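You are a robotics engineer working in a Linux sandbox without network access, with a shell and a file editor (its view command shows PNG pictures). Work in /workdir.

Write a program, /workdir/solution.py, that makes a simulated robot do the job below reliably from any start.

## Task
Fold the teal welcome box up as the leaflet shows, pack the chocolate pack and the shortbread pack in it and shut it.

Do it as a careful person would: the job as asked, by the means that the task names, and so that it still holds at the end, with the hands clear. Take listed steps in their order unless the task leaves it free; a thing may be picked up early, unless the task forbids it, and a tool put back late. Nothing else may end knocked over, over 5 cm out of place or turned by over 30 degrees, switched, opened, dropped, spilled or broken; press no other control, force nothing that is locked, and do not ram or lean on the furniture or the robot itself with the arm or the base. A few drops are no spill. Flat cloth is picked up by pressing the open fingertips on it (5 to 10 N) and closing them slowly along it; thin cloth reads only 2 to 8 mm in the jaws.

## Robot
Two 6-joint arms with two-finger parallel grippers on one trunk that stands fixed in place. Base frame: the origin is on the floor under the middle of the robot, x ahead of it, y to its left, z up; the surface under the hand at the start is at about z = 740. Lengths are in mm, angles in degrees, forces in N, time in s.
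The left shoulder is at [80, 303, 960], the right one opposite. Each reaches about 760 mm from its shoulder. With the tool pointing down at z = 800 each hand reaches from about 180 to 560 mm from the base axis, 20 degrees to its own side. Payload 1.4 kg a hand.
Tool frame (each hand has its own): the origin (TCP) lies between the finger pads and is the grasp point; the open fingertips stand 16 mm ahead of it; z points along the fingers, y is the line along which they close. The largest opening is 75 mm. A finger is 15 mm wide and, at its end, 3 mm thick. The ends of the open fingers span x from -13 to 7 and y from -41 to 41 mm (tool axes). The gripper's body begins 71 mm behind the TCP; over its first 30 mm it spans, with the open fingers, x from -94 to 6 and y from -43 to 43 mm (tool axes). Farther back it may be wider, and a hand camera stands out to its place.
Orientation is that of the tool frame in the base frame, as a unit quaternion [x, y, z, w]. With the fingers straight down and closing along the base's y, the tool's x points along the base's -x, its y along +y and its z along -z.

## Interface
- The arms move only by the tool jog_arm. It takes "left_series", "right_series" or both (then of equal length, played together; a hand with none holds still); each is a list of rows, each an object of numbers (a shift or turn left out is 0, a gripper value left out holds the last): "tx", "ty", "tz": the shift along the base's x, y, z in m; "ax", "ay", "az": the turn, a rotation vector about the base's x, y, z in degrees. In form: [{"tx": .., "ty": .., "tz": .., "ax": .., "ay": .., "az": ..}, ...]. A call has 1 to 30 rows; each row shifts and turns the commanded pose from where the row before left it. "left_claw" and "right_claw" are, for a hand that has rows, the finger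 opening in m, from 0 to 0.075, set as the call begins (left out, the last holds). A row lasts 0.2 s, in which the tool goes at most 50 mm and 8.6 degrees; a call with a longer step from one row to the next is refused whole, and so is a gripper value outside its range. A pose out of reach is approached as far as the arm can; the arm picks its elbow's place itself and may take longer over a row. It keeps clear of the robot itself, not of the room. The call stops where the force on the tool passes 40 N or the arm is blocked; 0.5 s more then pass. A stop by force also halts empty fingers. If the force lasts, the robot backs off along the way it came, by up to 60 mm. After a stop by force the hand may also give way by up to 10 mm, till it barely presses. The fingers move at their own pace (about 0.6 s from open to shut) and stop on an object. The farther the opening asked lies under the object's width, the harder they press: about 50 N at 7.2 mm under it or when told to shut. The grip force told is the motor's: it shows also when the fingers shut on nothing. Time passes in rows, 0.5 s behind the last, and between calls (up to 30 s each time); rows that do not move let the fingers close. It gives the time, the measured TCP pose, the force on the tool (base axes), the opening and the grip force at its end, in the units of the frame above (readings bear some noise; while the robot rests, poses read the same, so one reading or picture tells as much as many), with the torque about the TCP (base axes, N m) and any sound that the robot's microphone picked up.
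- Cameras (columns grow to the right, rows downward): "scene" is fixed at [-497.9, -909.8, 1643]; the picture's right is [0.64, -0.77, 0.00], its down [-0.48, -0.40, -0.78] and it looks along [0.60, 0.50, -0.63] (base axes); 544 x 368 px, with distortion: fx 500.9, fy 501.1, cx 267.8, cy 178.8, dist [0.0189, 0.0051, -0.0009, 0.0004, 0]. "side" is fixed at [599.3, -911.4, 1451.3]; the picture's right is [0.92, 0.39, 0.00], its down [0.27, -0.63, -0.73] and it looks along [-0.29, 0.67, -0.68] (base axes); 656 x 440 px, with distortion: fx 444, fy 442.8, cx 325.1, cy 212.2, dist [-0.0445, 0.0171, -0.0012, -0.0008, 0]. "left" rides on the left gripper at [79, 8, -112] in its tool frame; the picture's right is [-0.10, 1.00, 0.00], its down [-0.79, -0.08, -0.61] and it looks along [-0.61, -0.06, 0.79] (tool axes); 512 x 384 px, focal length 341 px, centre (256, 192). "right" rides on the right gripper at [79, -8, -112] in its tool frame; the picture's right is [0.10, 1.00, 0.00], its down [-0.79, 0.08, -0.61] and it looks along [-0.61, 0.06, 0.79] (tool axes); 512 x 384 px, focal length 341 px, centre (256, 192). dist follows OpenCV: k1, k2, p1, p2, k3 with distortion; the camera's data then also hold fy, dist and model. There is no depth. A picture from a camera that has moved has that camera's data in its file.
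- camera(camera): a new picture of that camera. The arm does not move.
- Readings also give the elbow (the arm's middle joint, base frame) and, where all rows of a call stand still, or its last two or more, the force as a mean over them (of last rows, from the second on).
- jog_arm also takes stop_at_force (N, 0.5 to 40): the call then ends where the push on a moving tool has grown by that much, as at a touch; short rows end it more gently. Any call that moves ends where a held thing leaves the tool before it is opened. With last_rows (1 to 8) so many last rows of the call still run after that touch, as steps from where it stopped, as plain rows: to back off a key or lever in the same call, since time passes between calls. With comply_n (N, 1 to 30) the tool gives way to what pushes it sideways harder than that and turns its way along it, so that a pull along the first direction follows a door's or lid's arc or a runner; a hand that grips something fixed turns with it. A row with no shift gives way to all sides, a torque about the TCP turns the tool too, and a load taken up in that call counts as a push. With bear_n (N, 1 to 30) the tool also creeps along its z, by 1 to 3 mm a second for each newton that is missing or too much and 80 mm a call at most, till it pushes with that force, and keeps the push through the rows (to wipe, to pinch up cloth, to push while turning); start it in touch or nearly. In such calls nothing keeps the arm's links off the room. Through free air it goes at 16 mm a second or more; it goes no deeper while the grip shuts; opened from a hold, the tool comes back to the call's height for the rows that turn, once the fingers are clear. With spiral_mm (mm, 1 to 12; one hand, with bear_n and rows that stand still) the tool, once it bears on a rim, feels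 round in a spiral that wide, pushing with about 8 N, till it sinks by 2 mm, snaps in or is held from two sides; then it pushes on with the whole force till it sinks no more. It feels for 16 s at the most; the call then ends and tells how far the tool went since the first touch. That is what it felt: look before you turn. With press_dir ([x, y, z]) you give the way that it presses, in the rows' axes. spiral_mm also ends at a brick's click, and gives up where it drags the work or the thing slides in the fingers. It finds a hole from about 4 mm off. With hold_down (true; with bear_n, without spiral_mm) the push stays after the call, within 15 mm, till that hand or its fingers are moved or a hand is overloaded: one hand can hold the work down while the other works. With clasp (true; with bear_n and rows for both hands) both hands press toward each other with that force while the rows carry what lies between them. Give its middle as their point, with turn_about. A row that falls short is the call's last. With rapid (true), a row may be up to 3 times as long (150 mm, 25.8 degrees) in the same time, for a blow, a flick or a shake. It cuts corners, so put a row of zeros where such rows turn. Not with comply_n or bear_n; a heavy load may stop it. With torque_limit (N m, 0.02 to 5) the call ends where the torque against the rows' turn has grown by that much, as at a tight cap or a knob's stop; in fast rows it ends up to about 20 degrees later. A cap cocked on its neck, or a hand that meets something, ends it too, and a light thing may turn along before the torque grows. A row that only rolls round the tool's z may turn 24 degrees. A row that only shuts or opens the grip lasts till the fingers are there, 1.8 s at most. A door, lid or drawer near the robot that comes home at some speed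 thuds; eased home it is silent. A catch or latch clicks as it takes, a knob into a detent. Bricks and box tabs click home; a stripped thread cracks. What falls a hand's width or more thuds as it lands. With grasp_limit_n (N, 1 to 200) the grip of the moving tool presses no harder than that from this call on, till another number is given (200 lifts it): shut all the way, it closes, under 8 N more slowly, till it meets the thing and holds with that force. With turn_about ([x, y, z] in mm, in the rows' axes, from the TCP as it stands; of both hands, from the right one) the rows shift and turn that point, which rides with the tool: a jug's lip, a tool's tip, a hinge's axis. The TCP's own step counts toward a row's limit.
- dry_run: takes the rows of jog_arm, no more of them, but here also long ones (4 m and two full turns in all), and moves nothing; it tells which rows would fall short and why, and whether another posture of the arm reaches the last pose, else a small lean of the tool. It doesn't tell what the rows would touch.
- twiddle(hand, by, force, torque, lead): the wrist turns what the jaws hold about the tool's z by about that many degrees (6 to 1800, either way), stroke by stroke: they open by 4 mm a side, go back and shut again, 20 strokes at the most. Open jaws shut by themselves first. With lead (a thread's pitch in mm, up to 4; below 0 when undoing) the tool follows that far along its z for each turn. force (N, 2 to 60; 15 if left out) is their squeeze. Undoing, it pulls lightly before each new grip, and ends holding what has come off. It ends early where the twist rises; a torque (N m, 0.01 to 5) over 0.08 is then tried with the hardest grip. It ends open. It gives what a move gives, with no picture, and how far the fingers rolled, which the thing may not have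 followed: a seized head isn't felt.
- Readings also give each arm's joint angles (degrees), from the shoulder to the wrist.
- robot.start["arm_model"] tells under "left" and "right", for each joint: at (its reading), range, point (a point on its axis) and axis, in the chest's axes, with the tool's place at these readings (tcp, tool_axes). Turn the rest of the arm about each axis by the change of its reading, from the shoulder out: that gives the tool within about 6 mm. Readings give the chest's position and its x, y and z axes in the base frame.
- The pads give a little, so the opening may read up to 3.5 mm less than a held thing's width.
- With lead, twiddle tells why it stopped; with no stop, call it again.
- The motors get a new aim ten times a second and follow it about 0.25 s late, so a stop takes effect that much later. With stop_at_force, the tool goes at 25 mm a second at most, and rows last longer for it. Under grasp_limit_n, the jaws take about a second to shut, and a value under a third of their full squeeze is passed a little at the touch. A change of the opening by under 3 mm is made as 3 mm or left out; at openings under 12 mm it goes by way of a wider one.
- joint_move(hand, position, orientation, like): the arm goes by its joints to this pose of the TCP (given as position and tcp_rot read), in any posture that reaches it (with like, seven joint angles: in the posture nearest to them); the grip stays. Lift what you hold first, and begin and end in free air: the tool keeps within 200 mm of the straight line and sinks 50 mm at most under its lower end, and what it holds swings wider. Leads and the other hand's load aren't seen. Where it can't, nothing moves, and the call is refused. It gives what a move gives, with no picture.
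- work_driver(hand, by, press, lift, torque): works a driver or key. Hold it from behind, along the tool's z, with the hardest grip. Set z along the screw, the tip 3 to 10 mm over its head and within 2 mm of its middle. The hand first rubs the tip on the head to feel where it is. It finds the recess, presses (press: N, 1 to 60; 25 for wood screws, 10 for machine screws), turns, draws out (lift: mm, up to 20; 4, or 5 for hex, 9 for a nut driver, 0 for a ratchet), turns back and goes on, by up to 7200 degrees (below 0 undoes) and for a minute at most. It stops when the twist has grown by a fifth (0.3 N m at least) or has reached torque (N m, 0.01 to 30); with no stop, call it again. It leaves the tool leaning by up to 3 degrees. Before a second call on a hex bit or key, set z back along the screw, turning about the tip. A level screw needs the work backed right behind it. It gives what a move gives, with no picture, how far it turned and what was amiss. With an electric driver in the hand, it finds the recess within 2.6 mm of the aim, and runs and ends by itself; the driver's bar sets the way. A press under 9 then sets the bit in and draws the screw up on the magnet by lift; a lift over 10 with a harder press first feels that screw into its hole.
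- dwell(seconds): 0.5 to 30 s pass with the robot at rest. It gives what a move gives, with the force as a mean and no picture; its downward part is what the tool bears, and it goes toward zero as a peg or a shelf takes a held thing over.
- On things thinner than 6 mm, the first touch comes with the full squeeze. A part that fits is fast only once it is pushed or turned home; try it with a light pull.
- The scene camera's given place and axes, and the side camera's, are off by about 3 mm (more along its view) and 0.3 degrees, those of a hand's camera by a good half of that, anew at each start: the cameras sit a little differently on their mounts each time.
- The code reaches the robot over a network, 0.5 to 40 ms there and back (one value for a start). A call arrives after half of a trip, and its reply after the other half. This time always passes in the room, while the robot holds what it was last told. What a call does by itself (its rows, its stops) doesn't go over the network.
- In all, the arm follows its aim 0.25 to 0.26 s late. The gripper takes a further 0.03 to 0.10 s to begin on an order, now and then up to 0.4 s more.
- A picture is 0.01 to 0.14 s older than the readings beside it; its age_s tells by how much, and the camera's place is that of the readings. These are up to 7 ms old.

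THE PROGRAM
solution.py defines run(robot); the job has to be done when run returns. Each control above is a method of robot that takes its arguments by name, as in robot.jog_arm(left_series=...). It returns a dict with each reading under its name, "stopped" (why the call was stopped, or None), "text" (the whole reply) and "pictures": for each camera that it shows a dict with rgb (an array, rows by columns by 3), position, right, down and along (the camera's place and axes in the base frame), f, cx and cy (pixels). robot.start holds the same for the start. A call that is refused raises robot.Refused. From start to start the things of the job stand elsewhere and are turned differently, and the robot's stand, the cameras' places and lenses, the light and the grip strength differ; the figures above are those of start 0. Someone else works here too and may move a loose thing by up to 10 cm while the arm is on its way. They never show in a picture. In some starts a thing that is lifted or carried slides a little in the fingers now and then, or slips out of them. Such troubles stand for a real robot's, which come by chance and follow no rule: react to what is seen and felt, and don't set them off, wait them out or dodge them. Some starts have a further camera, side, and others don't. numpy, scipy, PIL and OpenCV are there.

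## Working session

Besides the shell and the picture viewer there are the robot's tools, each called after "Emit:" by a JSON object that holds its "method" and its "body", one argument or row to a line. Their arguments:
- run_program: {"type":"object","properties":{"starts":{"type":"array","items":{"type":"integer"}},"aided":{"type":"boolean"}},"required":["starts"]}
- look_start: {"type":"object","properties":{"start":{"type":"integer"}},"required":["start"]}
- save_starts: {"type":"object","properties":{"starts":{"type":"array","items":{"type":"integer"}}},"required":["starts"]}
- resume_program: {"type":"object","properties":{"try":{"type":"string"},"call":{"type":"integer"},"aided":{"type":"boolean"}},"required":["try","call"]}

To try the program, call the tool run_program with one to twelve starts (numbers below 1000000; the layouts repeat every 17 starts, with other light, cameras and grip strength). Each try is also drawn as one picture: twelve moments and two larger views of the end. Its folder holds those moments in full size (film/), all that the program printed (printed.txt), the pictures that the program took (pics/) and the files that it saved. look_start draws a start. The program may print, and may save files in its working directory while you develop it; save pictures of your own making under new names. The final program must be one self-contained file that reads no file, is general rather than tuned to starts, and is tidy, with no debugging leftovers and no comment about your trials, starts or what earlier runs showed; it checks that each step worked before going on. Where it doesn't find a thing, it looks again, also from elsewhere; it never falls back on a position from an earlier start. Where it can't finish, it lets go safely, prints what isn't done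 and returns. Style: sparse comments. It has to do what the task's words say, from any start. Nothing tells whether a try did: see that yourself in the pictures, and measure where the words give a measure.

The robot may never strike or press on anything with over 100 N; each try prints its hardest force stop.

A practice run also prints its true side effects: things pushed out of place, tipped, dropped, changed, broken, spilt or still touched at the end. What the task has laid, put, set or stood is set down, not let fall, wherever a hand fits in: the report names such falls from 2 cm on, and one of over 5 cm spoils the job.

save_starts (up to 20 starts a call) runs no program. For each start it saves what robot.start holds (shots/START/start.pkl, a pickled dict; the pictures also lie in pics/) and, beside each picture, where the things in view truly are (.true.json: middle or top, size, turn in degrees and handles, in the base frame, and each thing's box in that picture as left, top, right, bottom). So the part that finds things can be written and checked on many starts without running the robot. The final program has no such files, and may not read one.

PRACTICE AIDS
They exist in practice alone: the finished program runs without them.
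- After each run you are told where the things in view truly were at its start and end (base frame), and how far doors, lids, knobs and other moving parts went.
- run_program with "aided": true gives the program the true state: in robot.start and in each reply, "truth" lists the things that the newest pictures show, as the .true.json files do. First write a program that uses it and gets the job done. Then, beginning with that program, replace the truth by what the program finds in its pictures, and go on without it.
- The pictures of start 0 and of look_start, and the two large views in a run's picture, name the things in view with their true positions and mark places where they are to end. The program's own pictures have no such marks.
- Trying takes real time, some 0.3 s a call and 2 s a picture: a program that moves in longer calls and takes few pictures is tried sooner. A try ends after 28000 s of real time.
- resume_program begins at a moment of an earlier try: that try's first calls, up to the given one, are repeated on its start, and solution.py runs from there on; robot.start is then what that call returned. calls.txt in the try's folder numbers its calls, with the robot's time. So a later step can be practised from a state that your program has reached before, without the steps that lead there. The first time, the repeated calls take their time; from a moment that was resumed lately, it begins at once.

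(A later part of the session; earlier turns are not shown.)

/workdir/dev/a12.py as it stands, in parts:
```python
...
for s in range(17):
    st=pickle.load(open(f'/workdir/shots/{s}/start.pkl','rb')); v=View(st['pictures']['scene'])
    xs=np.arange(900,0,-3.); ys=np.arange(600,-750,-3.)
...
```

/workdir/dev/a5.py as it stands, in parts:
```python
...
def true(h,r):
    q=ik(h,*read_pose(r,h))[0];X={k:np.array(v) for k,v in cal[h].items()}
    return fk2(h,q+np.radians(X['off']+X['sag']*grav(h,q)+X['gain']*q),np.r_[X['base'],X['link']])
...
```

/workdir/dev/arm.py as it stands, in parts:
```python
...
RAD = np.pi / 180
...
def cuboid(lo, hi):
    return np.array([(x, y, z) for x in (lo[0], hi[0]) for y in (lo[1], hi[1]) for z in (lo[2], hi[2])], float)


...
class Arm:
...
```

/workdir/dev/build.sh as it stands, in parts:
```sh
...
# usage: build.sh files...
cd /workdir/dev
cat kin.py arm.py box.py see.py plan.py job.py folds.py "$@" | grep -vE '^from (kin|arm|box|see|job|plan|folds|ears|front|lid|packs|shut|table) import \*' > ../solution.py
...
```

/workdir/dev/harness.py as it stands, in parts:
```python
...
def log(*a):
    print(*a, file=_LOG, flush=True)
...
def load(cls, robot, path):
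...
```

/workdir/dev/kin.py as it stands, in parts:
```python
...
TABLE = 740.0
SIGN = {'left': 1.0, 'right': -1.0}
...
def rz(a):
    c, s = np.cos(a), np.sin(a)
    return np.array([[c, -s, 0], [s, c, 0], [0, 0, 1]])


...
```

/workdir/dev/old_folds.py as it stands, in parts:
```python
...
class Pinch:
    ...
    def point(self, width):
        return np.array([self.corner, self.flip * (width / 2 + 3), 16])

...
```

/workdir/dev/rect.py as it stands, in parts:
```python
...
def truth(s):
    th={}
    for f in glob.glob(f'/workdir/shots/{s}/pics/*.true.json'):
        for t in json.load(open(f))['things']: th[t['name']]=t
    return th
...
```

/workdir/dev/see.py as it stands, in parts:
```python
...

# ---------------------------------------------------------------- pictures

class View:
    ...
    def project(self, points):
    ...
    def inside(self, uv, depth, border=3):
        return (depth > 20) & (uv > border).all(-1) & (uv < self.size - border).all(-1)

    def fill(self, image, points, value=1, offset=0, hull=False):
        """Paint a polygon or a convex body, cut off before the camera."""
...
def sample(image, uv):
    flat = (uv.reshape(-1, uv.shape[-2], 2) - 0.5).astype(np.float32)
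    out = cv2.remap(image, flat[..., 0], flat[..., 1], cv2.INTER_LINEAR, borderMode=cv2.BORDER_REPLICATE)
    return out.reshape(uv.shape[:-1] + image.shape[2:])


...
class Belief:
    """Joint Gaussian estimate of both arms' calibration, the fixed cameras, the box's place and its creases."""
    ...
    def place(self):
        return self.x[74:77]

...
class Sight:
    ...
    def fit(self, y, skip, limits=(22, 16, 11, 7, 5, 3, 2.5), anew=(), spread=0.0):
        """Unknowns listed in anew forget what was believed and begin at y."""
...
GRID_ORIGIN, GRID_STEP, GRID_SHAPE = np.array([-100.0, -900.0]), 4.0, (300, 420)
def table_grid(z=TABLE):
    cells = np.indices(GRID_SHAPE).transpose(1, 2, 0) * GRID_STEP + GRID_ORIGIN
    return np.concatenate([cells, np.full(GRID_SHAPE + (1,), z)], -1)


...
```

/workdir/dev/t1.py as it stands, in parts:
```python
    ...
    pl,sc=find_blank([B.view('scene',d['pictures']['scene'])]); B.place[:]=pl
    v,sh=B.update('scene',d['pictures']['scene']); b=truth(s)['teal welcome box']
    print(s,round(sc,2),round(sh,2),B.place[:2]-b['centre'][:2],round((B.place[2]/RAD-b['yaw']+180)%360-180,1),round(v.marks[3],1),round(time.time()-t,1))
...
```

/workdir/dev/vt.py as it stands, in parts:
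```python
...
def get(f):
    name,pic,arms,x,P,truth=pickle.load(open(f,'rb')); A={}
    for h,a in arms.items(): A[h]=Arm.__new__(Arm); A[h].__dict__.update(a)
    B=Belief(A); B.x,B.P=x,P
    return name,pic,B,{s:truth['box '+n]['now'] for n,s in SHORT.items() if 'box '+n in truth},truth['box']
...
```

View /tmp/a.png

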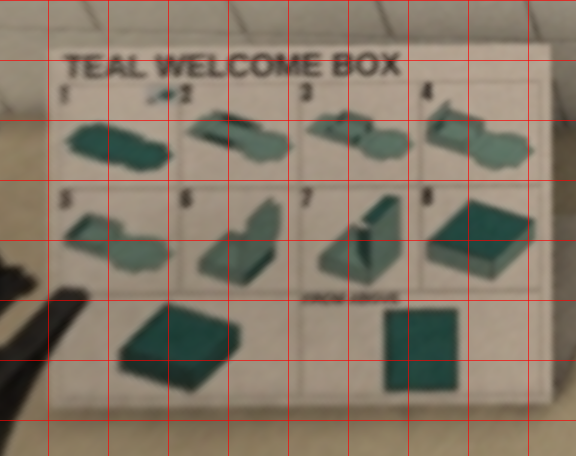

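```bash
cd /workdir/dev; mkdir -p bak8; cp *.py bak8/; cat > table.py <<'E'
from see import *

# ---------------------------------------------------------------- the leaflet, the table and the packs

SLOPE = np.array([0.5, 0, 0.866])
DRAWINGS = [(u, w) for w in (221, 134) for u in (-150, -50, 52, 150)] + [(-100, 46), (100, 46)]
MARGINS = [(u, w) for w in (180, 92) for u in (-150, -50, 50, 150)] + [(-180, 46), (0, 46), (180, 46)]
PACKS = {'chocolate': (115.0, 50.0, 19.0), 'shortbread': (110.0, 52.0, 21.0)}


def on_leaflet(places, points):
    """Points of the leaflet (to the right, up its slope) in the room; a place is the middle of its foot and its turn."""
    u, w = np.array(points, float).T
    c, s = np.cos(places[..., 2:]), np.sin(places[..., 2:])
    x, y = SLOPE[0] * w, -u
    return np.stack([places[..., :1] + c * x - s * y, places[..., 1:2] + s * x + c * y, TABLE + 4 + SLOPE[2] * w + 0 * c], -1)


def find_leaflet(views):
    """The leaflet's place by its teal drawings, and how well they match, up to 1."""
    points = [(u + du, w + dw) for u, w in DRAWINGS for du, dw in ((-16, 6), (16, -6))] + MARGINS
    weights = np.r_[np.full(2 * len(DRAWINGS), 0.5 / len(DRAWINGS)), np.full(len(MARGINS), -1.5 / len(MARGINS))]
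    tints = [cv2.GaussianBlur(np.clip((view.teal - np.median(view.teal) - 0.03) / 0.08, 0, 1) * (view.hidden == 0), (0, 0), 1.5) for view in views]

    def match(places):
        spots, total = on_leaflet(places, points), 0
        for view, tint in zip(views, tints):
            uv, depth = view.project(spots)
            total = total + (sample(tint, uv) * view.inside(uv, depth)) @ weights
        return total / len(views)

    def around(place, steps, counts):
        return place + (np.indices(2 * np.array(counts) + 1).reshape(3, -1).T - counts) * steps
    coarse = np.vstack([places[np.argsort(match(places))[-3:]] for places in
                        (around([680, -150, turn * RAD], (12, 12, 0), (24, 48, 0)) for turn in range(-48, 49, 6))])
    fine = np.vstack([around(place, (3, 3, 1.5 * RAD), (4, 4, 3)) for place in coarse[np.argsort(match(coarse))[-6:]]])
    scores = match(fine)
    return fine[scores.argmax()], scores.max()


def leaflet_corners(place):
    face = on_leaflet(place, [(u, w) for u in (-210, 210) for w in (0, 300)])
    return np.vstack([face, face[::2] + rz(place[2]) @ [195, 0, 0]])


def balanced(view):
    """The picture's three colours, each as a share of the table's."""
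    red, green, blue = np.moveaxis(view.rgb + 2, -1, 0)
    beige = (view.hidden == 0) & (np.abs(green / red - 0.88) < 0.1) & (np.abs(blue / red - 0.68) < 0.14) & (red > 50)
    return np.moveaxis((view.rgb + 2) / (np.median(view.rgb[beige], 0) + 2 if beige.sum() > 500 else [160, 143, 112]), -1, 0)


def from_above(view, image, z=TABLE):
    """An image of votes laid on the table's grid."""
    uv, depth = view.project(table_grid(z))
    return sample(np.float32(image), uv) * (view.inside(uv, depth) & (sample(view.hidden, uv) == 0))


def find_top(views, inside):
    """The corners of that part of the table which the views show round a point."""
    votes = 0
    for view in views:
        red, green, blue = balanced(view)
        beige = (np.abs(blue / red - 0.97) < 0.14) & (np.abs(green / red - 1) < 0.06) & (red > 0.35)
        votes = votes + from_above(view, np.where(beige | (view.teal > view.level) & (green > blue / 1.3), 1, -1))
    _, labels, stats, _ = cv2.connectedComponentsWithStats(cv2.morphologyEx(np.uint8(votes > 0), cv2.MORPH_OPEN, np.ones((9, 9), np.uint8)))
    row, column = np.int32((inside - GRID_ORIGIN) / GRID_STEP)
    near = labels[max(row - 20, 0):row + 20, column - 20:column + 20]
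    if not near.any():
        return None
    cells = np.argwhere(labels == np.bincount(near[near > 0]).argmax())
    return cv2.convexHull(np.float32(cells * GRID_STEP + GRID_ORIGIN))


class Pack:
    def __init__(self, size, centre, yaw):
        self.size, self.centre, self.yaw = np.array(size, float), np.array(centre, float), yaw

    def corners(self):
        return cuboid(-self.size / 2, self.size / 2) @ rz(self.yaw).T + self.centre

    def moved(self, x, y, turn):
        return Pack(self.size, self.centre + [x, y, 0], self.yaw + turn)


def pack_votes(view, name):
    red, green, blue = balanced(view) * np.array([1, 0.89, 0.7])[:, None, None]
    hue, depth = (green - blue) / np.maximum(red - blue, 0.02), (red - blue) / (red + blue)
    found = (hue > 0.15) & (hue < 0.52) & (depth > 0.16) & (red < 0.85) if name == 'chocolate' else (hue > 0.53) & (hue < 0.9) & (depth > 0.36)
    found = cv2.morphologyEx(cv2.medianBlur(np.uint8(found), 3), cv2.MORPH_CLOSE, np.ones((7, 7), np.uint8))
    return np.where(view.hidden > 0, 0, 2.0 * found - 1).astype(np.float32)


def find_pack(view, name, floor=TABLE):
    """A pack as it lies flat or on its edge in a view, and the share of it that shows in its colour; or None and 0."""
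    votes = pack_votes(view, name)
    length, width, height = PACKS[name]
    grid = from_above(view, votes, floor + 0.7 * height)
    grid[(table_grid()[..., 0] > 800) | (np.abs(table_grid()[..., 1]) > 620)] = -1
    _, labels, stats, _ = cv2.connectedComponentsWithStats(np.uint8(grid > 0))
    areas = stats[1:, 4] * GRID_STEP ** 2
    if not len(areas) or areas.max() < 1000:
        return None, 0.0
    cells = np.argwhere(labels == 1 + np.abs(np.log(areas / 7000)).argmin()) * GRID_STEP + GRID_ORIGIN
    axis = np.linalg.eigh(np.cov(cells.T))[1][:, 1]

    def covered(pack):
        image = np.zeros(votes.shape, np.uint8)
        view.fill(image, pack.corners(), hull=True)
        return votes[image > 0]
    fits = []
    for size in ((length, width, height), (length, height, width)):
        pack = Pack(size, [*cells.mean(0), floor + size[2] / 2], np.arctan2(axis[1], axis[0]))
        score = covered(pack).sum()
        for step in (16, 8, 4, 2, 1, 0.5):
            for _ in range(6):
                c, s = step * np.cos(pack.yaw), step * np.sin(pack.yaw)
                tries = [pack.moved(*(sign * np.array(move))) for move in ((c, s, 0), (-s, c, 0), (0, 0, step / 50)) for sign in (1, -1)]
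                scores = [covered(other).sum() for other in tries]
                if max(scores) <= score:
                    break
                pack, score = tries[np.argmax(scores)], max(scores)
        fits.append((score * (1.0 if fits else 1.08), pack))
    score, pack = max(fits, key=lambda fit: fit[0])
    uv, depth = view.project(pack.corners())
    return pack, (covered(pack) > 0).sum() / max(cv2.contourArea(cv2.convexHull(np.float32(uv))), len(covered(pack)), 1)
E
cat > /tmp/c4.py <<'E'
import sys; sys.path.insert(0,'/workdir/dev')
from table import *
import json,glob,pickle,time
np.set_printoptions(precision=1,suppress=True,linewidth=200)
out=[];L={}
for s in range(17):
    d=pickle.load(open(f'/workdir/shots/{s}/start.pkl','rb'))
    arms={h:Arm(h,d) for h in SIGN}; B=Belief(arms)
    T={t['name']:t for f in glob.glob(f'/workdir/shots/{s}/pics/*.true.json') for t in json.load(open(f))['things']}
    V=[B.view(c,d['pictures'][c]) for c in ('scene','side')]
    t=time.time(); a=find_leaflet(V[:1]); t=time.time()-t; b=find_leaflet(V[1:]); c=find_leaflet(V)
    o=f'{s} {a[0]*[1,1,1/RAD]} {a[1]:.2f} {b[0]*[1,1,1/RAD]} {b[1]:.2f} {t:.1f}s'
    L[s]=c[0]
    for n in PACKS:
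        for v in V:
            p,sh=find_pack(v,n); tr=T[n+' pack']
            o+=' | '+(f"{np.hypot(*(p.centre-tr['centre'])[:2]):.0f} {(p.yaw/RAD-tr['yaw']+90)%180-90:.0f} {sh:.2f}{'E'*int(p.size[2]>30)}" if p else '-')
    print(o)
    top=find_top(V,np.array(T['teal welcome box']['centre'][:2]))
    im=np.zeros(GRID_SHAPE+(3,),np.float32)
    for v in V[::-1]:
        m=from_above(v,np.ones(v.teal.shape))>0; im[m]=sample(v.rgb,v.project(table_grid())[0])[m]
    im=np.uint8(im).copy(); px=lambda p: np.int32((np.array(p)[:,:2]-GRID_ORIGIN)/GRID_STEP)[:,::-1].copy()
    cv2.polylines(im,[px(top[:,0])],True,(255,0,0)); cv2.polylines(im,[px(leaflet_corners(c[0])[[0,2,5,4]])],True,(0,0,255))
    im=im[::-1,::-1].copy(); cv2.putText(im,str(s),(5,20),0,.7,(255,0,0),2); out.append(im[50:])
out+=[out[0]*0]*3
cv2.imwrite('/tmp/a.png',np.vstack([np.hstack(out[i:i+4]) for i in range(0,20,4)])[...,::-1])
pickle.dump(L,open('/workdir/dev/leaflets.pkl','wb'))
E
python3 /tmp/c4.py
```

```text
0 [ 557.  -318.   -19.5] 0.60 [ 551. -327.  -18.] 0.62 0.3s | 30 25 0.38E | 4 -1 0.91 | - | 3 -3 0.94
1 [671.  -21.   -1.5] 0.91 [662.  -18.   -1.5] 0.88 0.3s | 5 3 0.53 | 1 -1 0.34 | - | -
2 [ 641. -246.    9.] 0.94 [ 650. -249.    9.] 0.85 0.2s | 8 1 0.95 | - | 5 1 0.97 | 28 45 0.34
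3 [ 533. -273.    3.] 0.94 [ 530. -264.    3.] 0.96 0.2s | - | - | - | -
4 [ 677. -372.   -9.] 0.92 [ 680. -354.   -9.] 0.96 0.3s | 12 1 0.97 | - | 8 -0 0.36 | 11 1 0.24
5 [ 665.  -186.   -13.5] 0.87 [ 671.  -177.   -13.5] 0.92 0.3s | 5 -1 0.90 | 7 1 0.91 | 4 1 0.96 | 47 14 0.14E
6 [ 641.  -156.    -1.5] 0.96 [ 641.  -153.    -1.5] 0.94 0.3s | 56 -83 0.17E | 4 -0 0.94 | - | 5 -2 0.58
7 [611. -39.  -6.] 0.78 [611. -33.  -6.] 0.92 0.4s | 8 -14 0.38 | 10 -0 0.92 | 1 2 0.91 | 12 -1 0.83
8 [ 674.  -225.    13.5] 0.97 [ 674.  -228.    13.5] 0.89 0.4s | 9 -1 0.91 | 4 1 0.94 | 12 1 0.93 | 73 3 0.10E
9 [ 620.  -249.    -1.5] 0.97 [ 623.  -246.    -1.5] 0.89 0.3s | 19 -24 0.33 | 6 16 0.40 | 35 -88 0.16 | -
10 [ 572.  -183.    -1.5] 0.94 [ 569.  -189.    -1.5] 0.94 0.3s | - | 5 0 0.86 | - | 4 -0 0.92
11 [ 725. -126.   -9.] 0.91 [ 719. -126.   -9.] 0.94 0.2s | - | 4 -4 0.67 | - | -
12 [ 692.  -297.     1.5] 0.96 [ 695.  -300.     1.5] 0.81 0.3s | - | 7 4 0.85 | 3 1 0.92 | 1 -1 0.91
13 [ 635. -276.  -12.] 0.90 [ 635.  -279.   -10.5] 0.91 0.3s | 8 1 0.21 | 3 -0 0.93 | 2 -2 0.33 | -
14 [ 605.  -342.     4.5] 0.94 [ 596.  -357.     4.5] 0.91 0.4s | 5 -2 0.87 | 10 -3 0.87 | 5 3 0.87 | 9 -11 0.59
15 [ 605. -324.   -3.] 0.94 [ 626. -321.   -3.] 0.89 0.3s | 9 4 0.92 | 15 2 0.81 | 11 -3 0.93 | -
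16 [ 671.  -150.     7.5] 0.92 [ 677.  -138.     7.5] 0.87 0.3s | 1 -4 0.61 | 13 -4 0.60 | - | -
```

View /tmp/a.png

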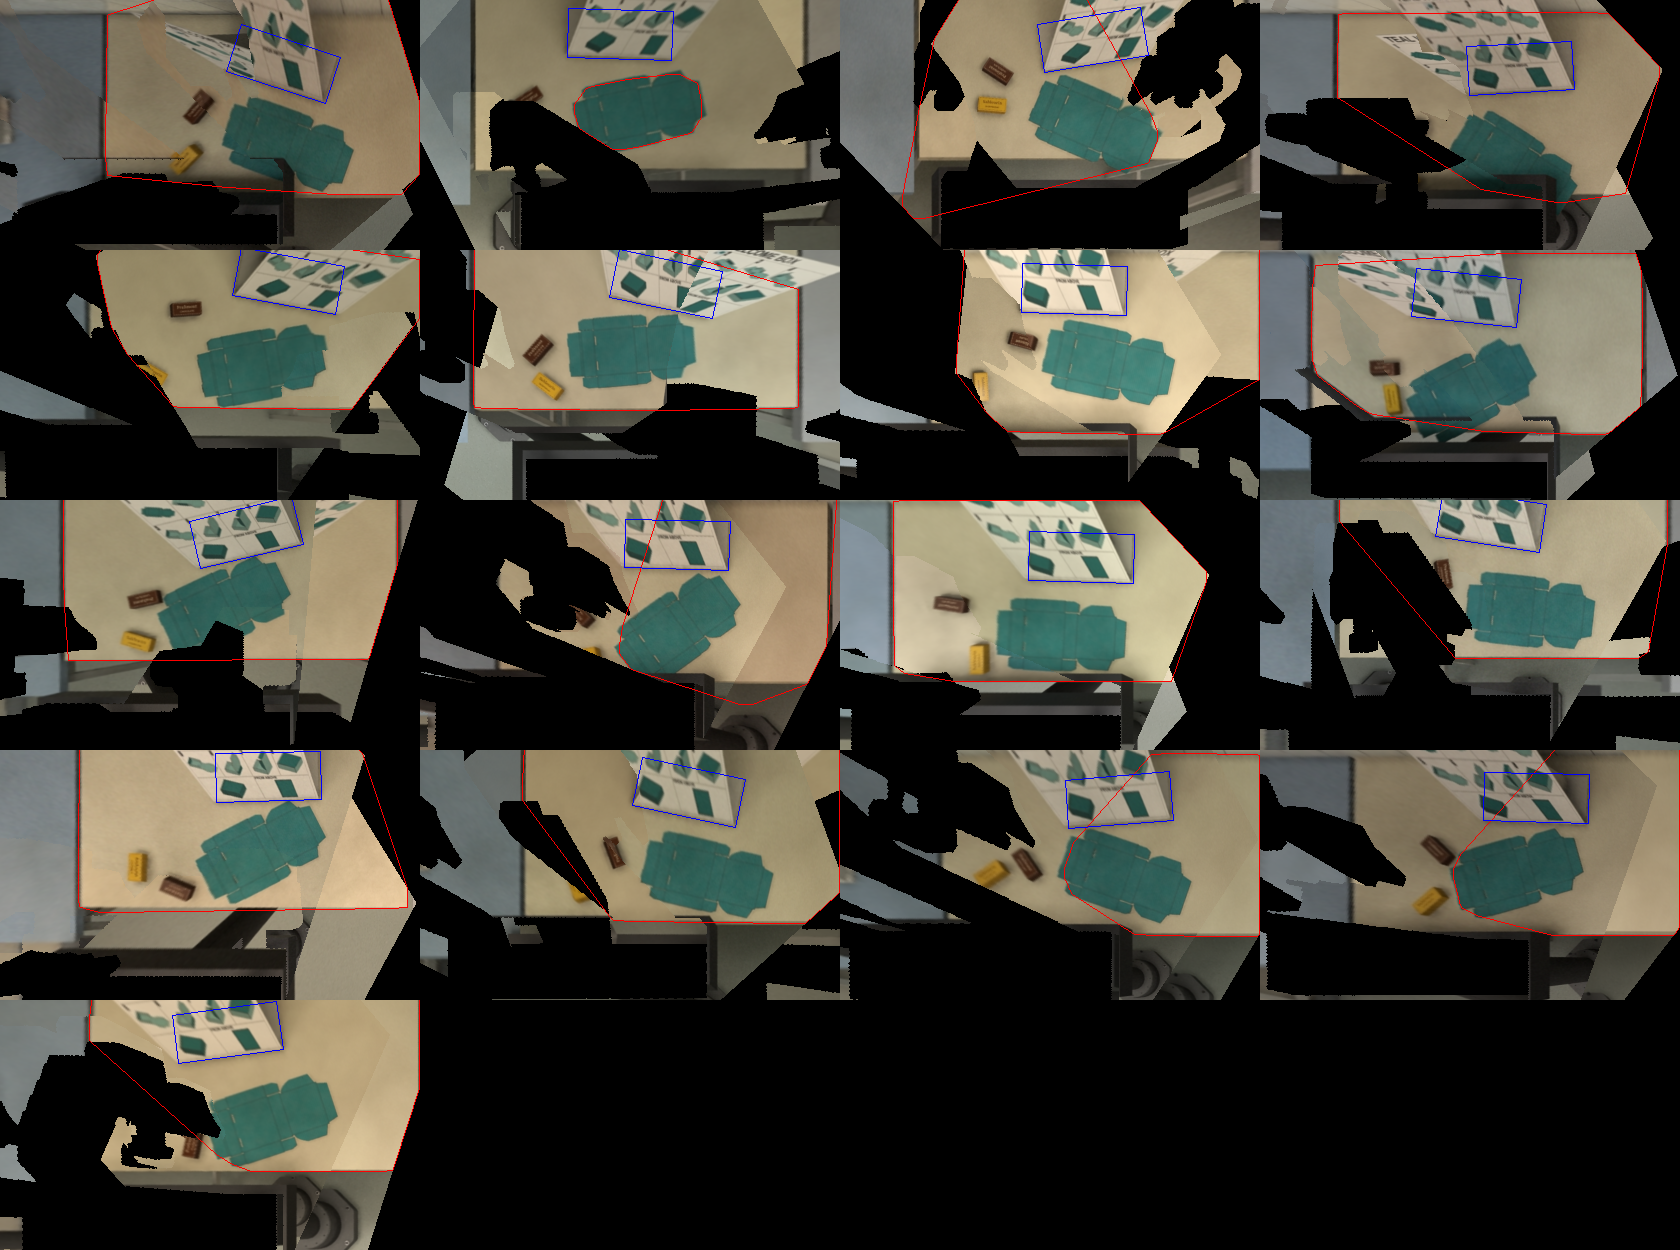

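```bash
cd /workdir/runs; cat */log.txt | grep ' ! ' | sed 's/^ *! *[0-9]* //; s/[0-9.-]\+/N/g' | cut -c1-170 | sort | uniq -c | sort -rn | head -30; python3 - <<'E'
import pickle,glob,collections
c=collections.Counter()
for f in glob.glob('/workdir/runs/*/trace.pkl'):
    try: T=pickle.load(open(f,'rb'))
    except Exception as e: continue
    for t in T:
        r=t[3] if len(t)>3 else t[-1]
        if isinstance(r,dict) and r.get('stopped'): c[r['stopped'][:150]]+=1
print(c)
T=pickle.load(open('/workdir/runs/067_start10/trace.pkl','rb')); print(T[10][3].keys())
E
cat 067_start10/printed.txt | tail -5; grep -n "class Poke" -A16 ../dev/old_shut1.py
```

```text
     79 jog_arm right hand out of reach, approached as far as the arm can: row N (row N: the arm would meet the robot's body; short by N mm and N degrees)
     33 jog_arm stops so far: N
     28 jog_arm stopped in row N (right hand): the held thing left the tool; the commanded pose is now the measured one
     11 jog_arm right hand out of reach, approached as far as the arm can: row N (row N: the arm would meet the other arm; short by N mm and N degrees)
      6 jog_arm stopped in row N (right hand): the force on the tool passed its limit at N N (the readings are from after the stop); the commanded pose is now the measured one
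      5 jog_arm stopped in row N (right hand): the arm was blocked (hand on something outside); the commanded pose is now the measured one
      4 jog_arm right hand short: row N (row N: the arm would meet the other arm; short by N mm and N degrees)
      3 jog_arm stopped in row N (left hand): the held thing left the tool; the commanded pose is now the measured one
      3 jog_arm right hand short: row N (row N: joint N at its end (N is at the shoulder); short by N mm and N degrees)
      3 jog_arm right hand out of reach, approached as far as the arm can: row N (row N: joint N at its end (N is at the shoulder); short by N mm and N degrees)
      2 joint_move stops so far: N
      2 joint_move stopped (right hand): the held thing left the tool; the commanded pose is now the measured one
      2 jog_arm the right forearm leant on something, up to N N
      2 jog_arm stops so far: N | stopped in row N (right hand): the arm was blocked (hand on something outside); the commanded pose is now the measured one
      2 dwell stops so far: N
      1 jog_arm right hand short: row N (row N: the arm would meet the robot's body; short by N mm and N degrees)
      1 jog_arm right hand short: row N (row N: the arm can't take that pose from this posture; short by N mm and N degrees)
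      1 jog_arm right hand out of reach, approached as far as the arm can: row N (row N: the arm would meet the robot's body; short by N mm and N degrees) | stopped in row N (rig
      1 jog_arm left hand out of reach, approached as far as the arm can: row N (row N: the arm would meet the robot's body; short by N mm and N degrees)
      1 jog_arm heard: click, click
      1 dwell the right forearm leant on something, up to N N
Counter({'stopped in row 1 (right hand): the held thing left the tool; the commanded pose is now the measured one': 22, 'stopped in row 2 (right hand): the held thing left the tool; the commanded pose is now the measured one': 6, 'stopped in row 5 (right hand): the arm was blocked (hand on something outside); the commanded pose is now the measured one': 4, 'stopped in row 2 (right hand): the force on the tool passed its limit at 40 N (the readings are from after the stop); the commanded pose is now the me': 4, 'stopped in row 2 (left hand): the held thing left the tool; the commanded pose is now the measured one': 3, 'stopped in row 1 (right hand): the force on the tool passed its limit at 40 N (the readings are from after the stop); the commanded pose is now the me': 2, 'stopped (right hand): the held thing left the tool; the commanded pose is now the measured one': 2, 'stopped in row 9 (right hand): the arm was blocked (hand on something outside); the commanded pose is now the measured one': 2, 'stopped in row 3 (right hand): the arm was blocked (hand on something outside); the commanded pose is now the measured one': 1, 'stopped in row 20 (right hand): the force on the tool passed its limit at 40 N (the readings are from after the stop); the commanded pose is now the m': 1})
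dict_keys(['stopped', 'text', 'time', 'left_position', 'left_tcp_rot', 'left_wrist_force', 'left_torque', 'left_width', 'left_grip_force', 'left_joint angles', 'left_elbow', 'right_position', 'right_tcp_rot', 'right_wrist_force', 'right_torque', 'right_width', 'right_grip_force', 'right_joint angles', 'right_elbow', "right joints allow a turn about the tool's z of", 'chest position', 'chest axes', 'truth'])
4:class Poke:
5-    """Shut fingertips that keep their direction and touch the box at one point after another."""
6-
7-    def __init__(self, cell, hand, toward, turn, lean, spin):
8-        ahead = cell.belief.place[2] / RAD + toward + turn
9-        self.hand, self.R, self.options = hand, leaning(ahead, lean, ahead + spin), (hand, turn, lean, spin)
10-        self.cost = abs(turn) / 150
11-
12-    def pose(self, point, way, force=0.0):
13-        corners = np.array([(x, y, 16.0) for x in (-5, 6) for y in (-3, 3)]) @ self.R.T
14-        nearness = np.exp(corners @ way)
15-        return point - nearness @ corners / nearness.sum(), self.R, force * way
16-
17-
18-class Shut(Poke):
19-    """The push on the lid's outer face; the angle counts from the table behind the box."""
20-    reach = 122.0
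```

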